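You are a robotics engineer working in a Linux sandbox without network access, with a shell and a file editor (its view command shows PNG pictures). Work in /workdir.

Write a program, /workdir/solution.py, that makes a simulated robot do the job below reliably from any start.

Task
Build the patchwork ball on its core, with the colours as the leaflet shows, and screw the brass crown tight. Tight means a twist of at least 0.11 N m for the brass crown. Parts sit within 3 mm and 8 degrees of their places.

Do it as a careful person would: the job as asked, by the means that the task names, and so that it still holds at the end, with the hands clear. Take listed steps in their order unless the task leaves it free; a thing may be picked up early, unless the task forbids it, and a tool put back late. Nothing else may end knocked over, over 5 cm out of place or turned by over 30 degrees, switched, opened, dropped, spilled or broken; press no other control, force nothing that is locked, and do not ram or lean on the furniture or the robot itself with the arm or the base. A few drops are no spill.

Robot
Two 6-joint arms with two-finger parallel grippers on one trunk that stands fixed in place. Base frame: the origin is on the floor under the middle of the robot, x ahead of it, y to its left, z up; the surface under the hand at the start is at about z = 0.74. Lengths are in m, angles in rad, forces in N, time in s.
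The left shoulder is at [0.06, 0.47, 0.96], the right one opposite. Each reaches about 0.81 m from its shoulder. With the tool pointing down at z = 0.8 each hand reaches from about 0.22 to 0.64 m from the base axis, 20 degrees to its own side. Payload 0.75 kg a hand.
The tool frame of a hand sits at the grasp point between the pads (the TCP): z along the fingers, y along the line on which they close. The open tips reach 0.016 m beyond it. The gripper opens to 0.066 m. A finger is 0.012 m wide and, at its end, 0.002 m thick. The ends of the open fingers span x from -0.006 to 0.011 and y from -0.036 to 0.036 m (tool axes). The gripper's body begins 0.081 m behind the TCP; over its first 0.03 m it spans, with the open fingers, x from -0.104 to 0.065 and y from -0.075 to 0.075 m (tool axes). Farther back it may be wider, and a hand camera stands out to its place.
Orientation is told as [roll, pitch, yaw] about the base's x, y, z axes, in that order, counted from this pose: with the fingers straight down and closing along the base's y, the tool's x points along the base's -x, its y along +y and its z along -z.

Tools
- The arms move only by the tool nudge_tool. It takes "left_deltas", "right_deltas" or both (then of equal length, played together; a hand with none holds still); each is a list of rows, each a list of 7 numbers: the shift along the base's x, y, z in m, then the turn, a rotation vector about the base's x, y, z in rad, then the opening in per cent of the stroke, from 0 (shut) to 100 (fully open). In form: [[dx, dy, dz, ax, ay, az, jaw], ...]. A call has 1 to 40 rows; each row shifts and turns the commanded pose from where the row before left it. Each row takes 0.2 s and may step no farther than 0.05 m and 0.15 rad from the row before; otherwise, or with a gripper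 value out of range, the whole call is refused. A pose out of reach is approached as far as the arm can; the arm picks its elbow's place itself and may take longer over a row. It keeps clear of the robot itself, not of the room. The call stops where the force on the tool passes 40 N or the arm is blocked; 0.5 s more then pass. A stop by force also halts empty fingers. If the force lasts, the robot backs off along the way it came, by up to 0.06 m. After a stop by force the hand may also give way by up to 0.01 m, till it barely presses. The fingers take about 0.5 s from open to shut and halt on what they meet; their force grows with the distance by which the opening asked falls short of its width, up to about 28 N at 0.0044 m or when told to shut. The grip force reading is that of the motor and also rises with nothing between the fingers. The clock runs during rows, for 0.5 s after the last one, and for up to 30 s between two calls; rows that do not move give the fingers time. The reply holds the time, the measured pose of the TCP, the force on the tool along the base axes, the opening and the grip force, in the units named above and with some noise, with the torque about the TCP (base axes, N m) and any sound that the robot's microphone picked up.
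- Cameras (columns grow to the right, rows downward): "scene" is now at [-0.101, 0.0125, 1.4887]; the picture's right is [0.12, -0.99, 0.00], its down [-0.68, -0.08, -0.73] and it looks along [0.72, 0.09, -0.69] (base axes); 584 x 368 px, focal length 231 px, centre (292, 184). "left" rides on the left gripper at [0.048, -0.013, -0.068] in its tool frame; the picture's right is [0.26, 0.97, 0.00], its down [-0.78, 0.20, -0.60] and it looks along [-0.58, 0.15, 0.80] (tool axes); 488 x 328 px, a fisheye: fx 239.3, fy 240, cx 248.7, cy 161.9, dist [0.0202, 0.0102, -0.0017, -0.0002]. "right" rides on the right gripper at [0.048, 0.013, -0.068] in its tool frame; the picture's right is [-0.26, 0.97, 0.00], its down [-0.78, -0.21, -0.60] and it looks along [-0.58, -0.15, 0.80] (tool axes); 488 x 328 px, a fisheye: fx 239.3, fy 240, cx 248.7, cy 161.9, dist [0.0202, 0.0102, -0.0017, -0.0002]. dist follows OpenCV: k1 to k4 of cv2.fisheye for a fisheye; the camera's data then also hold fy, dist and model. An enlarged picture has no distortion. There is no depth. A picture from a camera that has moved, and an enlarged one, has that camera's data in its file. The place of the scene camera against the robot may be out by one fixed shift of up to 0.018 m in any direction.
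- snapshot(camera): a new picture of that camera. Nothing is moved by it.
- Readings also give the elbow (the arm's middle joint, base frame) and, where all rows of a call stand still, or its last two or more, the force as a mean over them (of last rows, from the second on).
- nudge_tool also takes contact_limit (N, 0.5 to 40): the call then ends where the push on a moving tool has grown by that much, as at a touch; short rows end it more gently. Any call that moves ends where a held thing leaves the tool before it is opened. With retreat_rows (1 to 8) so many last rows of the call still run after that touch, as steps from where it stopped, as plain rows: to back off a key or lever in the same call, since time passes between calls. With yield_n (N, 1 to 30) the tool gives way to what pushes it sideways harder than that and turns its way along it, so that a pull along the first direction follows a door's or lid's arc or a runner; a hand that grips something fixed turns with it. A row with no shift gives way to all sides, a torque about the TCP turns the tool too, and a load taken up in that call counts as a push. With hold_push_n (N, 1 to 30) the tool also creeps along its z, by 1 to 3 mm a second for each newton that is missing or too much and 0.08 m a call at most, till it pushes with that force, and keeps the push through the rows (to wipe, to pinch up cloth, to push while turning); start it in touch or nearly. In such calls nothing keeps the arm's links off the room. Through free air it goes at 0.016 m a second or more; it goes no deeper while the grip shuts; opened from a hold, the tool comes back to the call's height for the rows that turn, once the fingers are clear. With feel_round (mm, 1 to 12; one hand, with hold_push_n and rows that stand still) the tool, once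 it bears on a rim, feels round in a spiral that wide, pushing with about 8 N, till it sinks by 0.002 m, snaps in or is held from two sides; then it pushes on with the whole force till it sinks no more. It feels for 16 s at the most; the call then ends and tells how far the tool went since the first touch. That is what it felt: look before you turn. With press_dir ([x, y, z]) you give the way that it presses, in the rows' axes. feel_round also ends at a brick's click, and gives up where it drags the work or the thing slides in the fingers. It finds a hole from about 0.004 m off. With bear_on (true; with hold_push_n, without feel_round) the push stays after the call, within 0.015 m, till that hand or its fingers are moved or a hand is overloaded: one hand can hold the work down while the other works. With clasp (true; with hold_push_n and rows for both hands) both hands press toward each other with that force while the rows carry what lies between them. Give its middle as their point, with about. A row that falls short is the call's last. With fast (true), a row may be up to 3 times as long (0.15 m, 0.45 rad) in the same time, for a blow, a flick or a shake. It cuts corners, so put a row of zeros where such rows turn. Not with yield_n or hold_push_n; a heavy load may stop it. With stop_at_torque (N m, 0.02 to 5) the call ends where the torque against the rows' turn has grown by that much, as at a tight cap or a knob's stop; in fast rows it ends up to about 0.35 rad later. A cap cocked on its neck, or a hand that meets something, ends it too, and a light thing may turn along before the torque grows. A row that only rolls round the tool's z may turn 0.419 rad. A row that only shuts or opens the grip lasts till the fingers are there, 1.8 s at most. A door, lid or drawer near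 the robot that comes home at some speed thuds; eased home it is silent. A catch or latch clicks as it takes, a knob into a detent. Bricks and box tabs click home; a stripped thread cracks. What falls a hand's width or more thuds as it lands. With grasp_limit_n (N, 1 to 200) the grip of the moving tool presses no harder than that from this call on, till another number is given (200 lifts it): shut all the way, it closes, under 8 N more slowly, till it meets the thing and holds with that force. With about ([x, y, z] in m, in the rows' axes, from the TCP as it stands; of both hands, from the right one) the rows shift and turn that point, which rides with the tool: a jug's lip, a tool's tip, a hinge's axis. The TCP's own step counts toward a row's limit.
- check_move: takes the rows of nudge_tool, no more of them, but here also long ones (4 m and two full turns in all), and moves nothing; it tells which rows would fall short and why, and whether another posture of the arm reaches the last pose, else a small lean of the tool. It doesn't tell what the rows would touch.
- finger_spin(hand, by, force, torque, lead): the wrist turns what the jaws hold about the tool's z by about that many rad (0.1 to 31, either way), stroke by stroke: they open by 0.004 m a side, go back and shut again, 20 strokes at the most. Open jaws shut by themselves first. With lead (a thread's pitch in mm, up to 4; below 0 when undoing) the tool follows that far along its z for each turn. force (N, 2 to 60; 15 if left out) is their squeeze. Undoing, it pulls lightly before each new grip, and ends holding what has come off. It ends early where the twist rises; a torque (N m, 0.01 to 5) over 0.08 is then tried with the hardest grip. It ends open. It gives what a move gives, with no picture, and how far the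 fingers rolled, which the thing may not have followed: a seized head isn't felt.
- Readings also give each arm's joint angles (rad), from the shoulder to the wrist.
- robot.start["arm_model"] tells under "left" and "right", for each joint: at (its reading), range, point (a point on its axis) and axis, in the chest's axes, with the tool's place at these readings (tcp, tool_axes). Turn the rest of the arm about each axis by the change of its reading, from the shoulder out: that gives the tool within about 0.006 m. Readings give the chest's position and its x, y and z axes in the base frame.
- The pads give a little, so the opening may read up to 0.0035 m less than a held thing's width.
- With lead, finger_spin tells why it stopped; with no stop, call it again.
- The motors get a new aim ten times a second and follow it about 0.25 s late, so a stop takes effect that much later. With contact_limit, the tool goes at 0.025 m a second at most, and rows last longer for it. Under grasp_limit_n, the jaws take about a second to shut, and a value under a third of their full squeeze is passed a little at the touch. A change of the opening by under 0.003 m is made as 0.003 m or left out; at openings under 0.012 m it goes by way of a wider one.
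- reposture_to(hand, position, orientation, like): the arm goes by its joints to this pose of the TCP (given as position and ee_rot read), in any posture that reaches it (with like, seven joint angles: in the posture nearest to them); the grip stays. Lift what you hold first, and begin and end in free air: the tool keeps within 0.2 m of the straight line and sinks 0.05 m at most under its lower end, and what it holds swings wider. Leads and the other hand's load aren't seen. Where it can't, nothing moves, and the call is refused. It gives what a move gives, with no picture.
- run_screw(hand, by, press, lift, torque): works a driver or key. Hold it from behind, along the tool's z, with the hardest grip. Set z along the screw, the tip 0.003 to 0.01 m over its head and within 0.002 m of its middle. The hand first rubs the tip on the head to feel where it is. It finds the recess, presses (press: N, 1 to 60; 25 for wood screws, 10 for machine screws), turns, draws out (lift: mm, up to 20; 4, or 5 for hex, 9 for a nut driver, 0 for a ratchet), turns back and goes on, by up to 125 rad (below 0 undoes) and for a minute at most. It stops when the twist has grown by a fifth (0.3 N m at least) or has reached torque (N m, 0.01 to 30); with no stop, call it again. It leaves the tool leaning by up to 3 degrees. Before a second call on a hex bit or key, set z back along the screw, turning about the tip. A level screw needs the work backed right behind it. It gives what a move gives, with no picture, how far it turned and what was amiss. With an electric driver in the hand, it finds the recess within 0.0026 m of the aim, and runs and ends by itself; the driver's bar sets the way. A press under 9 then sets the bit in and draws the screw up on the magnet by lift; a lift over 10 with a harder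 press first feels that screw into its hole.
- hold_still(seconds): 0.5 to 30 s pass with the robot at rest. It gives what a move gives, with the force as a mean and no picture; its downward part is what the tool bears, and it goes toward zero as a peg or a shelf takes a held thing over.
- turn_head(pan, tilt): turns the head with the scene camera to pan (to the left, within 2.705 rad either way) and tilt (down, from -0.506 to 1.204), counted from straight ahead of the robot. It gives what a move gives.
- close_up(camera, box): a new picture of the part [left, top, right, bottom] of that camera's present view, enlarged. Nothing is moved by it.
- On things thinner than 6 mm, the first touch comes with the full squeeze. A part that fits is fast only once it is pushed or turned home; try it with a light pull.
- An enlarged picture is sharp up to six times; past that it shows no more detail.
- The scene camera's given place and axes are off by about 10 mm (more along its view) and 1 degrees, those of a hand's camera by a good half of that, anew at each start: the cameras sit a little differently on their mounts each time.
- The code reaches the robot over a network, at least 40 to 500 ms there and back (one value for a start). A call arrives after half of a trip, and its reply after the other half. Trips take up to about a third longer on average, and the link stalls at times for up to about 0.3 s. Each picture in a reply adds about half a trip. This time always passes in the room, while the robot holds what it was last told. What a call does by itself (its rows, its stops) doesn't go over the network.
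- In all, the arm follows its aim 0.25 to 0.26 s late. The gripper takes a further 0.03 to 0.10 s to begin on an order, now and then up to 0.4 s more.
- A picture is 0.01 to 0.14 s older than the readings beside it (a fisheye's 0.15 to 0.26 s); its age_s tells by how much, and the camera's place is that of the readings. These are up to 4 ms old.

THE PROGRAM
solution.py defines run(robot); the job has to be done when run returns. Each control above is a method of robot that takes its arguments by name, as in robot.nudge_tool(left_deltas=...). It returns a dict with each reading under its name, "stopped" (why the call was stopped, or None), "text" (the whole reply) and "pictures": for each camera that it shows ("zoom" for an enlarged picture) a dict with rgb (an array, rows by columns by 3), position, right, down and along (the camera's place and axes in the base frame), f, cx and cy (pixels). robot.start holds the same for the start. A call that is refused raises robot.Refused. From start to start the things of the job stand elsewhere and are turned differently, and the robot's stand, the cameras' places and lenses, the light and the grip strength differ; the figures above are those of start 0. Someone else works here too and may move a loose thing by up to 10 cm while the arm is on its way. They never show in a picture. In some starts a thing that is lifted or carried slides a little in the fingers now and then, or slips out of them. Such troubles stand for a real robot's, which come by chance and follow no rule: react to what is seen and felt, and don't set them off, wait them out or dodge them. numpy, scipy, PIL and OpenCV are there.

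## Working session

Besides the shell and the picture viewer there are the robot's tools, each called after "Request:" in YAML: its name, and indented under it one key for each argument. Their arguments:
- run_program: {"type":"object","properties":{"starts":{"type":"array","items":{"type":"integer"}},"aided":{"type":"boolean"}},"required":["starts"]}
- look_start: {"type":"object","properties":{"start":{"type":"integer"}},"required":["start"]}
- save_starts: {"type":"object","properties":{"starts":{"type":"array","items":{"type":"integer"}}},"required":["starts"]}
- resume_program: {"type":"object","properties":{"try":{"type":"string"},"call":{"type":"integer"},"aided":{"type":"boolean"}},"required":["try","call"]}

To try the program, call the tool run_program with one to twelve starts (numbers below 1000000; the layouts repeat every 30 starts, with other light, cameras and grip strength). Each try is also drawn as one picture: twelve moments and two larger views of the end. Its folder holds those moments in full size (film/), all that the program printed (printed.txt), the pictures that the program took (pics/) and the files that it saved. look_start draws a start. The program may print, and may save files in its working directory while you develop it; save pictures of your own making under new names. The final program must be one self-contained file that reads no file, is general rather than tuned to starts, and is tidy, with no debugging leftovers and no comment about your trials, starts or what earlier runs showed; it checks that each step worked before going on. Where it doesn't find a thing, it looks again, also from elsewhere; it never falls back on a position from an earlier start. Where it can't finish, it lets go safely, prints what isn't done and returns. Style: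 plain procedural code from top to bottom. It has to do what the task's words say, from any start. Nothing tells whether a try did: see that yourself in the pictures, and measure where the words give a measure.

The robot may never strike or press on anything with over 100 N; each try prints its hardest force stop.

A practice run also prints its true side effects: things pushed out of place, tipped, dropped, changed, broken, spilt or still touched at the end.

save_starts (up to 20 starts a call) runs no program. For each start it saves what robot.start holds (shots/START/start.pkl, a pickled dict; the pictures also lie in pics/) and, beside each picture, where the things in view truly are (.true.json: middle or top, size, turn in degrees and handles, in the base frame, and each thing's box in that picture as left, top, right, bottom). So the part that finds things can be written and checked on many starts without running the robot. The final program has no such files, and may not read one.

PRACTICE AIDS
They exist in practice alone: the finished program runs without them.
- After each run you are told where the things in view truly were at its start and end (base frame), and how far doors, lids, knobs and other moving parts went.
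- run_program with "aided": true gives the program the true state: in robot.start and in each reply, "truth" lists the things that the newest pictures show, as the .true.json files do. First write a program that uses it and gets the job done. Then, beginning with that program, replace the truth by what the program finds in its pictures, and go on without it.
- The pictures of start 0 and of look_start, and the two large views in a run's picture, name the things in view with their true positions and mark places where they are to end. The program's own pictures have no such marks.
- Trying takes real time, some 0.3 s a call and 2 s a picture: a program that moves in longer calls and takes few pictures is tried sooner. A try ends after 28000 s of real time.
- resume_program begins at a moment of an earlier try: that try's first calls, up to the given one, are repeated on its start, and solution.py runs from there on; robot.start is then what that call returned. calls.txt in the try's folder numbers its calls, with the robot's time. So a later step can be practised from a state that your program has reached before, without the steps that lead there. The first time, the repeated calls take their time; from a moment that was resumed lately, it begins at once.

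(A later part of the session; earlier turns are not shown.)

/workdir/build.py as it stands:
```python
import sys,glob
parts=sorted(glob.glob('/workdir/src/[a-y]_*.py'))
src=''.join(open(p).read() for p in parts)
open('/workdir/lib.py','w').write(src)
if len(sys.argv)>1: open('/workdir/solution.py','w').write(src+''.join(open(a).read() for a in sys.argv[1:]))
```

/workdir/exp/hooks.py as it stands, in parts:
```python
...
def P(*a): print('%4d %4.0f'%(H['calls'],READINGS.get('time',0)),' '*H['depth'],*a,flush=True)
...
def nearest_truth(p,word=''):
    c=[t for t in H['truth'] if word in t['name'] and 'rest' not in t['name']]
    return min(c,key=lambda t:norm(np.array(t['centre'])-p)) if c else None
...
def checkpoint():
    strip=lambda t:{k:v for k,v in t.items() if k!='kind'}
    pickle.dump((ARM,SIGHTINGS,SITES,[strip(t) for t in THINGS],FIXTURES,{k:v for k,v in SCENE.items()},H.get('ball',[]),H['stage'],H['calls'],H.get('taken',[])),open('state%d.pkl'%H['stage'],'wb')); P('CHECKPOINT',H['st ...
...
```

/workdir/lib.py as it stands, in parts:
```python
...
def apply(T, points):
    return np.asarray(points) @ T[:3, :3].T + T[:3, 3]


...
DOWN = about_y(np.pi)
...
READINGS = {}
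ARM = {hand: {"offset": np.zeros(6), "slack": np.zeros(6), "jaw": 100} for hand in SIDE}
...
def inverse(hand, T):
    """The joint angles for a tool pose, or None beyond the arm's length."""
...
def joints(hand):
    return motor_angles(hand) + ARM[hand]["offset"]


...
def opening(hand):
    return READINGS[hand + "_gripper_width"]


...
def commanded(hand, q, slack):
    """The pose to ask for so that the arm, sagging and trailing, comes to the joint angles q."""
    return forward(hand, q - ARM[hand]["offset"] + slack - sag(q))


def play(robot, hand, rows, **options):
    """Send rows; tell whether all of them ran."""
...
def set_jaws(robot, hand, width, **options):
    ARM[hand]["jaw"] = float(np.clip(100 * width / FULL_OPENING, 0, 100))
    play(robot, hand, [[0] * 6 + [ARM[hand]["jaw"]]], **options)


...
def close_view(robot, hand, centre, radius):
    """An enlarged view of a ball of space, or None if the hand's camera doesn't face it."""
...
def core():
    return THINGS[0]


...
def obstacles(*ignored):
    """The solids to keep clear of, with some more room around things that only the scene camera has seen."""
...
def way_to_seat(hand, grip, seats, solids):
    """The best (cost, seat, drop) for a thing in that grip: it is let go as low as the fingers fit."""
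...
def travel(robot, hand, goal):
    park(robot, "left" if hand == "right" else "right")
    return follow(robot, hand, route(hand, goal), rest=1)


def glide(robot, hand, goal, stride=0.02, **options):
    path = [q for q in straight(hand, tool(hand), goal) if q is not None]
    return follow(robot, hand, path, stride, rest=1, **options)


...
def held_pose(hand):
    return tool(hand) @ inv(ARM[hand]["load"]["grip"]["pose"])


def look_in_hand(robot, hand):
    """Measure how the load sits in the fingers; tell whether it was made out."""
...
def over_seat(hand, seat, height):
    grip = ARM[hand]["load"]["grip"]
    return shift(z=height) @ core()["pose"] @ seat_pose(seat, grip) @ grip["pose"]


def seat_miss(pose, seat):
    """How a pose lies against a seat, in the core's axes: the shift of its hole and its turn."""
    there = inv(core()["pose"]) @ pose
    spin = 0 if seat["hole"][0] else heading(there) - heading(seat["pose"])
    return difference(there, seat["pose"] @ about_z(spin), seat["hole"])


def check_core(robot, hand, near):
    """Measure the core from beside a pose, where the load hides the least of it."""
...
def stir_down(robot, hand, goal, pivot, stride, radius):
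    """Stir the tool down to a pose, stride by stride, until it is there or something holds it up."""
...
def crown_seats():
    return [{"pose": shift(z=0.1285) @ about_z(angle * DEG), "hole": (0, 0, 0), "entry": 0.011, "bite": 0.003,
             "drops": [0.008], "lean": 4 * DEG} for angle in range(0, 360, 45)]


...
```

```bash
cd /workdir; grep -vE "^(left|right)_" runs/029_start0/printed.txt | cut -c1-230 | sed 's/\[.stopped., .text.*//' ; tail -12 runs/029_start0/calls.txt | cut -c1-300; ls runs/029_start0/pics | tail -8
```

```text
 491 1013  #0 check_core n1 0.61 [-0.3  1.1  1.2] [ 0.  -0.  -1.2]
 493 1015  #1 look_in_hand n1 0.55 [0.  0.  0.3] [-0.   0.3  0.1]
 493 1015  #2 look_in_hand n22 0.55 [-0.1  0.  -4.5] [0.  0.5 0.1]
 500 1037  stirred -2.1,-3.0|17(-0) -2.1,-1.1|15(1) -0.6,-0.4|11(0) -0.5,-1.2|11(2) -1.6,-2.2|11(1) -0.3,0.2|9(2) 0.2,1.0|7(-2)
 501 1037  #3 look_in_hand n1 0.54 [-0.  -0.   0.2] [ 1.5 -0.   0.4]
 501 1037  #4 look_in_hand n22 0.54 [-0.  -0.  -4.8] [ 1.5 -0.   0.4]
 501 1037  [-0.   0.9  6.9  1.9  2.  -0. ] (array([  0.,   0., 136.]), 114.0, 0, 'core', [0.354, 0.008, 0.81], 13.0)
 502 1037  !! finger_spin [('stopped', 'the arm has no room for the strokes')]
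 502 1066  time: 1065.8
 503 1066  [  0.8   2.9   3.   46.9 -57.1   1.1] (array([  0.,   0., 136.]), -18.0, 0, 'core', [0.354, 0.008, 0.81], 13.0) [-1.   0.8  0.9  0.   1.5  3. ] 0.027
 504 1066  !! finger_spin [('stopped', 'the arm has no room for the strokes')]
 504 1092  time: 1092.4
 505 1092  [  1.3   1.8   1.   40.1 -60.9   0.8] (array([  0.,   0., 136.]), -19.0, 0, 'core', [0.354, 0.008, 0.81], 13.0) [-1.   0.8  1.   0.   1.4  3. ] 0.027
 506 1152  time: 1152.1
ri 
 507 1152  [  0.7  -0.8   0.8  48.8 -69.7   1.3] (array([  0.,   0., 136.]), -22.0, 0, 'core', [0.354, 0.008, 0.81], 13.0) [-1.   0.8  0.9  0.1  1.5  3. ] 0.066
 508 1152  !! finger_spin [('stopped', 'the arm has no room for the strokes')]
 508 1178  time: 1178.0
 509 1178  [  3.   -0.3   1.5  58.4 -78.5   1.9] (array([  0.,   0., 136.]), -23.0, 0, 'core', [0.354, 0.008, 0.81], 13.0) [-1.   0.8  0.9  0.1  1.5  3. ] 0.027
 510 1178  !! finger_spin [('stopped', 'the arm has no room for the strokes')]
 510 1201  time: 1201.0
 511 1201  [   5.4   -4.1    1.6   45.2 -102.3    1.4] (array([  0.,   0., 136.]), -23.0, 0, 'core', [0.354, 0.008, 0.81], 13.0) [-1.   0.8  0.9  0.1  1.5  3. ] 0.0257
 512 1201  !! finger_spin [('stopped', 'the arm has no room for the strokes')]
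 512 1225  time: 1225.3
 513 1225  [   5.9   -4.9    3.6   45.3 -107.8    1.4] (array([  0.,   0., 136.]), -24.0, 0, 'core', [0.354, 0.008, 0.81], 13.0) [-1.   0.8  0.9  0.1  1.5  3. ] 0.0256
 513 1225  END
502 1065.8 s finger_spin
503 1065.9 s close_up
504 1092.4 s finger_spin
505 1092.6 s close_up
506 1152.1 s finger_spin
507 1152.3 s close_up
508 1178.0 s finger_spin
509 1178.2 s close_up
510 1201.0 s finger_spin
511 1201.2 s close_up
512 1225.3 s finger_spin
513 1225.5 s close_up
564_zoom.json
564_zoom.png
566_zoom.json
566_zoom.png
568_zoom.json
568_zoom.png
571_zoom.json
571_zoom.png
```

```bash
cd /workdir; cat > exp/x5.py <<'EOF'
RESUME='/workdir/runs/028_start0/state15.pkl'
def crown_truth():
    c=nearest_truth(np.zeros(3),'core'); t=nearest_truth(np.zeros(3),'crown'); return ((np.array(t['centre'])-c['centre'])*1e3+[0,0,54]).tolist(),t['yaw'],t['tilt'],'core',c['centre'],c['yaw'],[round((u['yaw']-c['yaw']+30)%60-30) for u in H['truth'] if 'ball segment' in u['name']]
def experiment(robot):
    h='left'; thing=ARM[h]['load']
    seats=[s for s in crown_seats() if -2.6<inverse(h,over_seat(h,s,0.01))[5]<-1.8]
    _,seat,drop=way_to_seat(h,thing['grip'],seats,obstacles())
    check_core(robot,h,over_seat(h,seat,.04)); travel(robot,h,over_seat(h,seat,.03)); look_in_hand(robot,h)
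    mouth=apply(inv(thing['grip']['pose']),seat['hole'])
    glide(robot,h,over_seat(h,seat,.017),.006)
    stir_down(robot,h,over_seat(h,seat,0.0),mouth,.003,.002); look_in_hand(robot,h); P(seat_miss(held_pose(h),seat)*1e3,crown_truth())
    for by in (6,31,31,31):
        r=robot.finger_spin(hand=h,by=by,force=15,torque=.15,lead=1); READINGS.update(r); P(r['text'].split('head pan')[1][20:500].split('truth')[0]); close_view(robot,h,apply(core()['pose'],(0,0,.14)),.05); P(seat_miss(held_pose(h),seat)*1e3,crown_truth(),joints(h),opening(h))
EOF
python3 build.py exp/hooks.py exp/x5.py
```

```text
(no output)
```

Request:
resume_program:
  try: "028_start0"
  call: 489
  aided: true

```text
start 0: the program ran to its end; ended at 1206 s after 19 calls; force stops 0; side effects: ball crown is still touched; picture: runs/030_start0/film.png
truly, at the start (base frame, m): ball core stand middle [0.546, -0.087, 0.81], turned 14.0 degrees; red ball segment middle [0.427, 0.257, 0.773], turned 175.0 degrees; blue ball segment middle [0.509, 0.169, 0.773], turned 175.0 degrees; cream ball segment middle [0.434, 0.336, 0.773], turned 175.0 degrees; red ball segment middle [0.523, 0.328, 0.773], turned 175.0 degrees; blue ball segment middle [0.516, 0.249, 0.773], turned 175.0 degrees; cream ball segment middle [0.419, 0.177, 0.773], turned 175.0 degrees; blue ball segment middle [0.425, 0.038, 0.761], turned 168.0 degrees; cream ball segment middle [0.529, -0.417, 0.761], turned 131.0 degrees; red ball segment middle [0.331, -0.238, 0.761], turned -31.0 degrees; blue ball segment middle [0.671, -0.129, 0.761], turned -141.0 degrees; cream ball segment middle [0.533, -0.253, 0.761], turned 88.0 degrees; red ball segment middle [0.425, -0.118, 0.761], turned 101.0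 degrees; gold braid ring middle [0.675, -0.263, 0.768], turned -90.0 degrees; brass crown middle [0.668, 0.083, 0.756], turned -57.0 degrees; segment peg board middle [0.485, 0.251, 0.757], turned -95.0 degrees
truly, at the end (base frame, m): ball core stand middle [0.353, 0.008, 0.81], turned 12.0 degrees; blue ball segment middle [0.343, -0.024, 0.797], turned -108.0 degrees; cream ball segment middle [0.376, -0.017, 0.797], turned -49.0 degrees; blue ball segment middle [0.386, 0.014, 0.849], turned 8.0 degrees; cream ball segment middle [0.365, 0.039, 0.849], turned 67.0 degrees; red ball segment middle [0.332, 0.033, 0.849], turned 128.0 degrees; blue ball segment middle [0.321, 0.002, 0.849], turned -172.0 degrees; cream ball segment middle [0.342, -0.023, 0.849], turned -113.0 degrees; red ball segment middle [0.375, -0.017, 0.849], turned -50.0 degrees; gold braid ring middle [0.354, 0.009, 0.823], turned -114.0 degrees; brass crown middle [0.353, 0.008, 0.891], turned -38.0 degrees; segment peg board middle [0.477, 0.256, 0.757], turned -95.0 degrees; ring rest middle [0.675, -0.263, 0.752], turned -89.0 degrees
 491 1012  #0 check_core n1 0.60 [0.4 1.1 0.9] [ 0.  -0.1 -1.8]
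 493 1014  #1 look_in_hand n1 0.58 [ 0.1 -0.  -0.2] [-0.2 -0.1  0. ]
 499 1033  stirred 0.2,-0.3|18(0) -0.8,-2.0|14(2) -0.9,0.2|8(2) -1.1,0.4|8(-3) -0.8,0.2|8(4) -0.7,-0.0|7(8)
 500 1033  #2 look_in_hand n1 0.59 [-0.  0.  0.] [0.2 0.5 0.2]
 500 1033  [-0.8  0.   7.4 -1.  -8.1  0. ] ([0.0, 0.0, 135.99999999999994], -111.0, 0, 'core', [0.353, 0.008, 0.81], 12.0, [-1, -1, -4, -5, -4, -4, -5, -3])
 501 1033  !! finger_spin [('stopped', 'the arm has no room for the strokes')]
 501 1112  
fingers rolled: 4.817
strokes: 5
stopped: the arm has no room for the strokes
 502 1112  [ 1.6 -0.8  0.6  6.2  0.2  0. ] ([0.0, 0.0, 134.99999999999994], -29.0, 0, 'core', [0.353, 0.008, 0.81], 12.0, [-1, -2, -4, -5, -4, -4, -5, -3]) [-1.   0.8  0.9  0.   1.4  2.5] 0.027
 503 1112  !! finger_spin [('stopped', 'the arm has no room for the strokes')]
 503 1147  
fingers rolled: 0.052
strokes: 3
stopped: the arm has no room for the strokes
 504 1147  [-0.2 -0.4  1.  12.7 -0.4  0. ] ([0.0, 0.0, 134.99999999999994], -29.0, 0, 'core', [0.353, 0.008, 0.81], 12.0, [-1, -1, -4, -5, -4, -4, -5, -3]) [-1.   0.8  0.9  0.   1.4  3. ] 0.027
 505 1147  !! finger_spin [('stopped', 'the arm has no room for the strokes')]
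 505 1173  
fingers rolled: 0.052
strokes: 3
stopped: the arm has no room for the strokes
 506 1173  [-1.1  1.6  0.9 23.  -6.9  0.1] ([0.0, 0.0, 134.99999999999994], -31.0, 0, 'core', [0.353, 0.008, 0.81], 12.0, [0, -1, -4, -5, -4, -4, -5, -2]) [-1.   0.8  0.9  0.   1.4  2.9] 0.027
 507 1173  !! finger_spin [('stopped', 'the arm has no room for the strokes')]
 507 1206  
fingers rolled: 0.052
strokes: 3
stopped: the arm has no room for the strokes
 508 1206  [ -0.7   1.8   1.2  27.4 -34.6   0.4] ([0.0, 0.0, 134.99999999999994], -38.0, 0, 'core', [0.353, 0.008, 0.81], 12.0, [0, -1, -4, -5, -4, -4, -5, -2]) [-1.   0.7  1.   0.   1.4  3. ] 0.027
 508 1206  END
```

```bash
cd /workdir; cat > exp/x5.py <<'EOF'
RESUME='/workdir/runs/028_start0/state15.pkl'
def crown_truth():
    c=nearest_truth(np.zeros(3),'core'); t=nearest_truth(np.zeros(3),'crown'); return ((np.array(t['centre'])-c['centre'])*1e3+[0,0,54]).round().tolist(),t['yaw'],t['tilt'],'core',c['centre'][:2],c['yaw'],[round((u['yaw']-c['yaw']+30)%60-30) for u in H['truth'] if 'ball segment' in u['name'] and u['centre'][2]>.83]
def roll(robot,h,angle,rate,sink=0,**o):
    n=int(np.ceil(abs(angle)/rate)); R=Rotation.from_euler("xyz", READINGS[h + "_ee_rot"]).as_matrix()@DOWN[:3,:3]; q=joints(h); z=commanded(h,q,ARM[h]['slack'])[:3,2]
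    q0=q[5]; ok=play(robot,h,[np.r_[0,0,-sink/n,z*angle/n].tolist()+[ARM[h]['jaw']]]*n+[[0]*6+[ARM[h]['jaw']]]*2,**o); return ok,joints(h)[5]-q0
def experiment(robot):
    h='left'; thing=ARM[h]['load']
    seats=[s for s in crown_seats() if -2.6<inverse(h,over_seat(h,s,0.01))[5]<-1.8]
    _,seat,drop=way_to_seat(h,thing['grip'],seats,obstacles())
    check_core(robot,h,over_seat(h,seat,.04)); travel(robot,h,over_seat(h,seat,.03)); look_in_hand(robot,h)
    mouth=apply(inv(thing['grip']['pose']),seat['hole'])
    glide(robot,h,over_seat(h,seat,.017),.006)
    stir_down(robot,h,over_seat(h,seat,0.007),mouth,.003,.002); look_in_hand(robot,h); P(seat_miss(held_pose(h),seat)*1e3,crown_truth())
    def show(tag): close_view(robot,h,apply(core()['pose'],(0,0,.14)),.05); P(tag,seat_miss(held_pose(h),seat)[:3]*1e3,crown_truth(),'q5 %.2f w %.1f'%(joints(h)[5],opening(h)*1e3),READINGS[h+'_torque'],READINGS[h+'_wrist_force'][2])
    for k in range(12):
        ok,a=roll(robot,h,2.6-joints(h)[5],.3,.0008,stop_at_torque=.15); show('fwd %s %.2f'%(ok,a))
        if not ok: break
        set_jaws(robot,h,.04); ok,a=roll(robot,h,-2.6-joints(h)[5],.41); show('back %s %.2f'%(ok,a))
        set_jaws(robot,h,0)
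    H['stage']+=1; checkpoint()
EOF
python3 build.py exp/hooks.py exp/x5.py
```

```text
(no output)
```

Request:
resume_program:
  try: "028_start0"
  call: 489
  aided: true

```text
start 0: the program ran to its end; ended at 1115 s after 52 calls; force stops 0; side effects: ball crown is still touched; picture: runs/031_start0/film.png
truly, at the start (base frame, m): ball core stand middle [0.546, -0.087, 0.81], turned 14.0 degrees; red ball segment middle [0.427, 0.257, 0.773], turned 175.0 degrees; blue ball segment middle [0.509, 0.169, 0.773], turned 175.0 degrees; cream ball segment middle [0.434, 0.336, 0.773], turned 175.0 degrees; red ball segment middle [0.523, 0.328, 0.773], turned 175.0 degrees; blue ball segment middle [0.516, 0.249, 0.773], turned 175.0 degrees; cream ball segment middle [0.419, 0.177, 0.773], turned 175.0 degrees; blue ball segment middle [0.425, 0.038, 0.761], turned 168.0 degrees; cream ball segment middle [0.529, -0.417, 0.761], turned 131.0 degrees; red ball segment middle [0.331, -0.238, 0.761], turned -31.0 degrees; blue ball segment middle [0.671, -0.129, 0.761], turned -141.0 degrees; cream ball segment middle [0.533, -0.253, 0.761], turned 88.0 degrees; red ball segment middle [0.425, -0.118, 0.761], turned 101.0 degrees; gold braid ring middle [0.675, -0.263, 0.768], turned -90.0 degrees; brass crown middle [0.668, 0.083, 0.756], turned -57.0 degrees; segment peg board middle [0.485, 0.251, 0.757], turned -95.0 degrees
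truly, at the end (base frame, m): ball core stand middle [0.359, 0.014, 0.81], turned -6.0 degrees; blue ball segment middle [0.339, -0.012, 0.797], turned -127.0 degrees; cream ball segment middle [0.372, -0.016, 0.797], turned -68.0 degrees; blue ball segment middle [0.392, 0.01, 0.849], turned -9.0 degrees; cream ball segment middle [0.38, 0.04, 0.849], turned 50.0 degrees; red ball segment middle [0.347, 0.045, 0.849], turned 110.0 degrees; blue ball segment middle [0.326, 0.019, 0.849], turned 170.0 degrees; cream ball segment middle [0.339, -0.012, 0.849], turned -132.0 degrees; red ball segment middle [0.372, -0.016, 0.849], turned -69.0 degrees; gold braid ring middle [0.36, 0.015, 0.823], turned -133.0 degrees; brass crown middle [0.359, 0.014, 0.886], turned 180.0 degrees; segment peg board middle [0.477, 0.256, 0.757], turned -95.0 degrees; ring rest middle [0.675, -0.263, 0.752], turned -89.0 degrees
0.07, -0.01, -0.09] -0.1
 505 1040  fwd True 5.17 [-0.7  1.6  2.4] ([0.0, 0.0, 134.0], 53.0, 0, 'core', [0.352, 0.009], 10.0, [-3, -5, -4, -4, -5, -3]) q5 2.58 w 26.8 [0.14, 0.18, 0.1] 2.8
 508 1045  back True -5.17 [-5.8 -0.2 -0.1] ([0.0, 0.0, 134.0], 54.0, 0, 'core', [0.352, 0.009], 10.0, [-3, -5, -4, -4, -5, -3]) q5 -2.58 w 39.8 [0.09, 0.01, -0.1] -0.1
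 511 1051  fwd True 5.17 [-0.8  0.7  1.4] ([0.0, 0.0, 134.0], 122.0, 0, 'core', [0.35, 0.008], 10.0, [-2, -3, -3, -3, -5, -2]) q5 2.59 w 26.3 [0.23, -0.01, 0.13] 0.3
 514 1056  back True -5.17 [-6.3  1.2 -1.2] ([0.0, 0.0, 134.0], 124.0, 0, 'core', [0.35, 0.008], 10.0, [-2, -3, -3, -3, -5, -2]) q5 -2.59 w 40.3 [-0.03, 0.08, -0.11] -0.3
 517 1064  fwd True 5.17 [-3.8  3.6  1.3] ([0.0, 0.0, 133.0], -177.0, 0, 'core', [0.349, 0.009], 9.0, [-2, -4, -4, -4, -5, -2]) q5 2.58 w 26.8 [0.09, -0.23, 0.14] -2.3
 520 1069  back True -5.17 [-6.4  1.5 -1.1] ([0.0, 0.0, 133.0], -177.0, 0, 'core', [0.349, 0.009], 9.0, [-2, -4, -4, -4, -5, -2]) q5 -2.58 w 39.8 [-0.08, -0.06, -0.06] -1.6
 523 1077  fwd True 5.17 [-2.   1.9  0.2] ([0.0, 0.0, 132.0], -112.0, 0, 'core', [0.349, 0.009], 10.0, [-3, -4, -4, -4, -6, -3]) q5 2.58 w 26.3 [0.35, -0.13, 0.12] 1.0
 526 1082  back True -5.17 [-6.5  1.7 -1.1] ([0.0, 0.0, 132.0], -112.0, 0, 'core', [0.349, 0.009], 10.0, [-3, -4, -4, -4, -6, -3]) q5 -2.59 w 40.3 [0.06, 0.05, -0.07] 0.5
 529 1090  fwd True 5.17 [-3.2  4.   0.1] ([0.0, 0.0, 131.0], -52.0, 0, 'core', [0.349, 0.009], 9.0, [-3, -4, -4, -4, -6, -3]) q5 2.59 w 26.9 [0.1, 0.03, 0.09] -3.1
 532 1095  back True -5.18 [-7.7  4.3 -0.6] ([0.0, 0.0, 131.0], -52.0, 0, 'core', [0.349, 0.009], 9.0, [-3, -4, -4, -4, -6, -3]) q5 -2.59 w 39.9 [-0.15, 0.01, -0.05] -3.4
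 535 1103  fwd True 5.18 [-4.8  4.6 -0. ] ([0.0, 0.0, 130.0], 8.0, 0, 'core', [0.349, 0.009], 10.0, [-3, -4, -4, -4, -6, -3]) q5 2.59 w 26.9 [0.18, 0.1, 0.12] 0.9
 538 1109  back True -5.18 [-8.2  4.6 -0. ] ([0.0, 0.0, 130.0], 9.0, 0, 'core', [0.349, 0.009], 10.0, [-3, -4, -4, -4, -6, -3]) q5 -2.59 w 39.9 [-0.05, -0.09, -0.08] -2.8
 540 1110  ~~ moved ball core stand [0.349, 0.009, 0.81] [0.359, 0.014, 0.81] -6.0 0 hand 0.09
 540 1110  !! nudge_tool [('stopped', 'stopped in row 15 (left hand): the torque grew by the amount asked; the commanded pose is now the measured one')]
 541 1115  fwd False 3.83 [1.6 8.4 1.6] ([0.0, 0.0, 130.0], 180.0, 0, 'core', [0.359, 0.014], -6.0, [-3, -4, -4, -4, -6, -3]) q5 1.24 w 27.9 [-0.34, -0.12, -0.38] -6.5
 541 1115  CHECKPOINT 1
 541 1115  END
```

```bash
cd /workdir; tail -6 runs/031_start0/calls.txt | cut -c1-200; python3 - <<'EOF'
s=open('exp/x5.py').read()
s=s[:s.index('def experiment')]+'''def experiment(robot):
    h='left'; ARM[h]['jaw']=0; roll(robot,h,.1,.1); P(nearest_truth(np.zeros(3),'crown')); q0=joints(h)[5]
    for a in [1.0,1.0,.3]+[.1]*4+[.05]*16:
        roll(robot,h,a,.2); t=crown_truth(); P('q %.3f'%(joints(h)[5]-q0),'crown',t[1],'core',t[4],t[5],'Tz',READINGS[h+'_torque'][2],'w %.1f'%(opening(h)*1e3))
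        if t[5]<3: break
    set_jaws(robot,h,.05); P(nearest_truth(np.zeros(3),'crown'),READINGS[h+'_torque'])
'''
open('exp/x6.py','w').write(s)
EOF
python3 build.py exp/hooks.py exp/x6.py
```

```text
536 1104.8 s nudge_tool
537 1108.6 s nudge_tool
538 1108.8 s close_up
539 1109.9 s nudge_tool
540 1114.8 s nudge_tool
541 1115.0 s close_up
```

Request:
resume_program:
  try: "031_start0"
  call: 539
  aided: true

```text
start 0: the program ran to its end; ended at 1126 s after 11 calls; force stops 0; side effects: none; picture: runs/032_start0/film.png
truly, at the start (base frame, m): ball core stand middle [0.546, -0.087, 0.81], turned 14.0 degrees; red ball segment middle [0.427, 0.257, 0.773], turned 175.0 degrees; blue ball segment middle [0.509, 0.169, 0.773], turned 175.0 degrees; cream ball segment middle [0.434, 0.336, 0.773], turned 175.0 degrees; red ball segment middle [0.523, 0.328, 0.773], turned 175.0 degrees; blue ball segment middle [0.516, 0.249, 0.773], turned 175.0 degrees; cream ball segment middle [0.419, 0.177, 0.773], turned 175.0 degrees; blue ball segment middle [0.425, 0.038, 0.761], turned 168.0 degrees; cream ball segment middle [0.529, -0.417, 0.761], turned 131.0 degrees; red ball segment middle [0.331, -0.238, 0.761], turned -31.0 degrees; blue ball segment middle [0.671, -0.129, 0.761], turned -141.0 degrees; cream ball segment middle [0.533, -0.253, 0.761], turned 88.0 degrees; red ball segment middle [0.425, -0.118, 0.761], turned 101.0 degrees; gold braid ring middle [0.675, -0.263, 0.768], turned -90.0 degrees; brass crown middle [0.668, 0.083, 0.756], turned -57.0 degrees; segment peg board middle [0.485, 0.251, 0.757], turned -95.0 degrees
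truly, at the end (base frame, m): ball core stand middle [0.354, 0.013, 0.81], turned 2.0 degrees; blue ball segment middle [0.338, -0.016, 0.797], turned -120.0 degrees; cream ball segment middle [0.37, -0.015, 0.797], turned -61.0 degrees; red ball segment middle [0.338, 0.042, 0.849], turned 117.0 degrees; blue ball segment middle [0.32, 0.014, 0.849], turned 177.0 degrees; cream ball segment middle [0.337, -0.015, 0.849], turned -124.0 degrees; red ball segment middle [0.37, -0.016, 0.849], turned -61.0 degrees; gold braid ring middle [0.355, 0.014, 0.823], turned -125.0 degrees; brass crown middle [0.354, 0.013, 0.886], turned -151.0 degrees; segment peg board middle [0.477, 0.256, 0.757], turned -95.0 degrees; ring rest middle [0.675, -0.263, 0.752], turned -89.0 degrees
 490 1111  {'name': 'brass crown', 'centre': [0.349, 0.009, 0.886], 'size': [0.057, 0.057, 0.032], 'yaw': 4.0, 'tilt': 0, 'foot_top_z': [0.87, 0.902]}
 491 1113  q 0.999 crown -54.0 core [0.349, 0.01] 8.0 Tz 0.1 w 27.3
 492 1115  q 1.998 crown -111.0 core [0.349, 0.01] 8.0 Tz 0.11 w 26.9
 493 1117  q 2.295 crown -126.0 core [0.349, 0.01] 8.0 Tz 0.22 w 26.8
 494 1118  q 2.392 crown -131.0 core [0.349, 0.01] 8.0 Tz 0.25 w 26.8
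 495 1120  q 2.485 crown -136.0 core [0.35, 0.011] 7.0 Tz 0.23 w 26.8
 496 1121  q 2.589 crown -141.0 core [0.351, 0.011] 6.0 Tz 0.29 w 26.8
 497 1122  q 2.689 crown -146.0 core [0.351, 0.011] 5.0 Tz 0.31 w 26.8
 498 1123  q 2.738 crown -148.0 core [0.352, 0.012] 4.0 Tz 0.28 w 26.8
 499 1125  q 2.787 crown -151.0 core [0.354, 0.013] 2.0 Tz 0.27 w 26.9
 500 1126  {'name': 'brass crown', 'centre': [0.354, 0.013, 0.886], 'size': [0.057, 0.057, 0.032], 'yaw': -151.0, 'tilt': 0, 'foot_top_z': [0.87, 0.902]} [0.03, -0.03, 0.06]
 500 1126  END
```

```bash
cd /workdir; for r in 026_start0 026_start13 026_start29 028_start0; do awk '/TAKE/{n=$4;l=$0; sub(/.*lean /,"",l); split(l,a," "); ln=a[1]} /look_at/{z=$0; sub(/^[^[]*\[/,"",z); sub(/\].*/,"",z)} /grip True/{g=1} /look_in_hand/&&g{g=0; s=$0; sub(/^[^[]*\[/,"",s); sub(/\].*/,"",s); split(s,b," "); split(z,c," "); printf "%s%s:%s(%s) ",substr(n,1,3),ln,b[3],c[3]}' runs/$r/printed.txt; echo; done
```

```text
blu2:-1.8(1.) red2:-0.3(0.1) red2:-0.(0.1) blu2:-0.5(0.2) blu2:-0.3(0.9) cre1:0.6(-0.8) cre4:0.8(0.4) rin16:0.8(0.2) rin0:-0.3(0.4) blu1:-0.2(1.5) blu51:-2.2(0.) cre15:-0.3(0.2) cre11:0.4(0.9) cre10:0.8(-0.2) cre10:0.9(-0.1) red1:-2.7(-0.7) red1:-0.5(1.4) red0:-0.3(0.3) red0:-0.3(0.4) red0:-0.2(0.3) red0:-0.7(0.5) red0:-1.5(0.3) red1:-0.8(0.2) red0:-0.2(0.6) red0:-0.3(0.4) red0:-1.5(0.) red0:-0.1(0.8) red0:-1.(0.4) red0:-0.4(0.8) 
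red2:0.1(-0.2) red2:-0.2(0.) blu2:-0.6(0.2) blu2:-0.3(0.) cre3:-0.5(-0.3) cre2:1.(-1.6) rin34:-1.3(-0.8) rin0:-0.3(1.7) 
red2:0.2(0.3) red12:-1.2(0.3) blu2:-0.8(0.3) blu2:-0.6(1.6) cre2:-0.1(-0.) cre3:0.2(0.1) rin25:-1.7(0.4) rin1:-0.4(-0.3) blu15:-3.4(0.3) blu15:-0.4(1.4) 
red1:-3.1(1.3) red0:0.2(-0.1) red1:-1.3(0.7) cro44:-0.7(0.2) cro1:-0.7(0.3) 
```

```bash
cd /workdir && ls && wc -l src/* exp/* && cat build.py && cat src/a_geometry.py src/b_models.py
```

```text
__pycache__
build.py
c1.py
c29.txt
cal10.pkl
cal29.pkl
coreviews.pkl
coreviews2.pkl
d1.py
d2.py
dbg.py
exp
g1.py
g2.py
g3.py
g4.py
g5.py
g6.py
g7.py
g8.py
geo_opt.py
geo_seg.py
k1.py
k2.py
lay.py
lib.py
m0.txt
m1.txt
mock.py
mont.py
pics
runs
s1.py
s2.py
s3.py
s4.py
s5.py
s6.py
segviews.pkl
shots
show.py
solution.py
src
st.py
st10.pkl
start0
truth.py
vis.py
xlib.py
   73 src/a_geometry.py
   92 src/b_models.py
  209 src/c_vision.py
  117 src/d_arm.py
   65 src/e_eyes.py
   63 src/f_kinds.py
  131 src/g_finding.py
  256 src/h_planning.py
  155 src/i_looking.py
  252 src/j_handling.py
  160 src/k_job.py
   50 exp/common.py
   26 exp/e1.py
   22 exp/e2.py
   13 exp/e3.py
   41 exp/e4.py
    8 exp/e5.py
  110 exp/hooks.py
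   15 exp/x1.py
   28 exp/x2.py
   18 exp/x3.py
    4 exp/x4.py
   21 exp/x5.py
   12 exp/x6.py
 1941 total
import sys,glob
parts=sorted(glob.glob('/workdir/src/[a-y]_*.py'))
src=''.join(open(p).read() for p in parts)
open('/workdir/lib.py','w').write(src)
if len(sys.argv)>1: open('/workdir/solution.py','w').write(src+''.join(open(a).read() for a in sys.argv[1:]))
import cv2
import numpy as np
from numpy.linalg import inv, norm
from scipy.ndimage import gaussian_filter
from scipy.optimize import least_squares
from scipy.sparse import csr_matrix
from scipy.sparse.csgraph import dijkstra
from scipy.spatial import ConvexHull
from scipy.spatial.transform import Rotation

MM = 1e-3
DEG = np.pi / 180
TABLE = 0.74
UP = np.array([0.0, 0.0, 1.0])


# ---------------------------------------------------------------- frames

def turn(vector):
    return cv2.Rodrigues(np.array(vector, float))[0]


def rotvec(R):
    return Rotation.from_matrix(R).as_rotvec()


def frame(place=(0, 0, 0), R=None):
    T = np.eye(4)
    T[:3, 3] = place
    if R is not None:
        T[:3, :3] = R
    return T


def shift(x=0, y=0, z=0):
    return frame((x, y, z))


def about_x(angle):
    c, s = np.cos(angle), np.sin(angle)
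    return np.array([[1, 0, 0, 0], [0, c, -s, 0], [0, s, c, 0], [0, 0, 0, 1]])


def about_y(angle):
    c, s = np.cos(angle), np.sin(angle)
    return np.array([[c, 0, s, 0], [0, 1, 0, 0], [-s, 0, c, 0], [0, 0, 0, 1]])


def about_z(angle):
    c, s = np.cos(angle), np.sin(angle)
    return np.array([[c, -s, 0, 0], [s, c, 0, 0], [0, 0, 1, 0], [0, 0, 0, 1]])


def apply(T, points):
    return np.asarray(points) @ T[:3, :3].T + T[:3, 3]


def difference(A, B, pivot=(0, 0, 0)):
    """The shift of the pivot and the turn that lead from pose B to pose A."""
    return np.r_[apply(A, pivot) - apply(B, pivot), rotvec(A[:3, :3] @ B[:3, :3].T)]


def displaced(T, step, pivot=(0, 0, 0)):
    centre, R = apply(T, pivot), turn(step[3:])
    return frame(centre + step[:3] - R @ centre, R) @ T


def heading(T):
    return np.arctan2(T[1, 0], T[0, 0])


def wrap(angle):
    return (angle + np.pi) % (2 * np.pi) - np.pi


# ---------------------------------------------------------------- shapes (sizes in mm, as convex solids)

def circle(radius, z, count, at=(0, 0), phase=0):
    angles = phase + np.arange(count) * 2 * np.pi / count
    return np.c_[at[0] + radius * np.cos(angles), at[1] + radius * np.sin(angles), np.full(count, z)]


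def lathe(profile, count, at=(0, 0), phase=0):
    return np.vstack([circle(radius, z, count, at, phase) for radius, z in profile])


def solid(corners, spacing=1.5, crease=20):
    """A convex solid with its edges sampled as rows of place, direction, two face normals and sharpness."""
    corners = np.array(corners) * MM
    hull = ConvexHull(corners)
    edges = []
    for i, (triangle, neighbours) in enumerate(zip(hull.simplices, hull.neighbors)):
        for k, j in enumerate(neighbours):
            first, second = hull.equations[i, :3], hull.equations[j, :3]
            if j < i or first @ second > 0.99999:
                continue
            a, b = corners[np.delete(triangle, k)]
            count = max(1, round(norm(b - a) / spacing / MM))
            edges += [np.r_[a + t * (b - a), (b - a) / norm(b - a), first, second, first @ second < np.cos(crease * DEG)]
                      for t in (np.arange(count) + 0.5) / count]
    middle = corners.mean(0)
    return {"edges": np.array(edges), "planes": np.unique(hull.equations.round(6), axis=0), "corners": corners,
            "middle": middle, "radius": norm(corners - middle, axis=1).max()}


def hole_rim(radius, z, facing, at=(0, 0), count=24):
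    normals = np.tile([0, 0, facing], (count, 1))
    along = circle(1, 0, count, phase=np.pi / 2)
    return {"edges": np.c_[circle(radius, z, count, at) * MM, along, normals, normals, np.ones(count)], "planes": None}


def block(x, y, z):
    return solid([(a, b, c) for a in x for b in y for c in z], 1000)


def moved(shape, T):
    """The same shape, told in another frame."""
    parts = []
    for part in shape:
        edges = part["edges"].copy()
        edges[:, :3] = apply(T, edges[:, :3])
        edges[:, 3:12] = (edges[:, 3:12].reshape(-1, 3) @ T[:3, :3].T).reshape(-1, 9)
        parts.append(dict(part, edges=edges))
        if part["planes"] is not None:
            parts[-1].update(planes=part["planes"] @ inv(T), corners=apply(T, part["corners"]), middle=apply(T, part["middle"]))
    return parts


def segment_shape():
    """x points outward from the core's axis, z from the flat face to the pole."""
    corners = [[11.45, side * 5.85, z] for side in (-1, 1) for z in (0, 42)]
    for z in np.linspace(0, 42, 11):
        radius = np.sqrt(56.73 ** 2 - (z + 6.1) ** 2)
        half = 30 * DEG - np.arcsin(1.3 / radius)
        corners += [[radius * np.cos(a) - 1.25, radius * np.sin(a), z] for a in np.linspace(-half, half, 11)]
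    return [solid(corners), hole_rim(3.6, 42, 1, (19.65, 0)), hole_rim(3.6, 0, -1, (19.65, 0))]


def core_shape():
    """Foot, seat, hexagonal post, screw and six dowels, the first of them along x."""
    corner = 1 / np.cos(30 * DEG)
    post = [(10.55 * corner, 35.5), (10.55 * corner, 122.1), (7.05 * corner, 128.1)]
    return [solid(lathe([(60, 0), (60, 6.7)], 72), 3),
            solid(lathe([(28.75, 35), (28.75, 35.5)], 48), 3),
            solid(lathe(post, 6, phase=30 * DEG)),
            solid(lathe([(2.9, 128.1), (2.9, 138.9), (2.3, 139.5)], 16), crease=30),
            *[solid(lathe([(3.1, 35.5), (3.1, 124), (1.05, 127.15)], 12, at), 2.5, 50) for at in circle(19.65, 0, 6)]]


def finger_shapes(width):
    """Both fingers in the tool frame; only the edges near the tips are kept."""
    fingers = []
    for side in (-1, 1):
        tip = [[x, side * (width / MM / 2 + y), 16] for x in (-2.4, 7.4) for y in (0, 2.05)]
        root = [[x, side * (width / MM / 2 + y), -45] for x in (-25, 19.5) for y in (6.5, 30.1)]
        finger = solid(tip + root, crease=120)
        finger["edges"] = finger["edges"][finger["edges"][:, 2] > -0.022]
        fingers.append(finger)
    return fingers


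SEGMENT = segment_shape()
CORE = core_shape()
RING = [solid(lathe([(55.2, 0), (56.5, 1), (56.5, 8), (55.2, 9)], 72), 3, 60), hole_rim(23.25, 9, 1, count=48)]
CROWN = [solid(lathe([(28.5, 0), (28.5, 2), (7.3, 7)], 48), 2, 45), solid(lathe([(14, 16), (14, 28), (9, 32)], 12), crease=35)]
```

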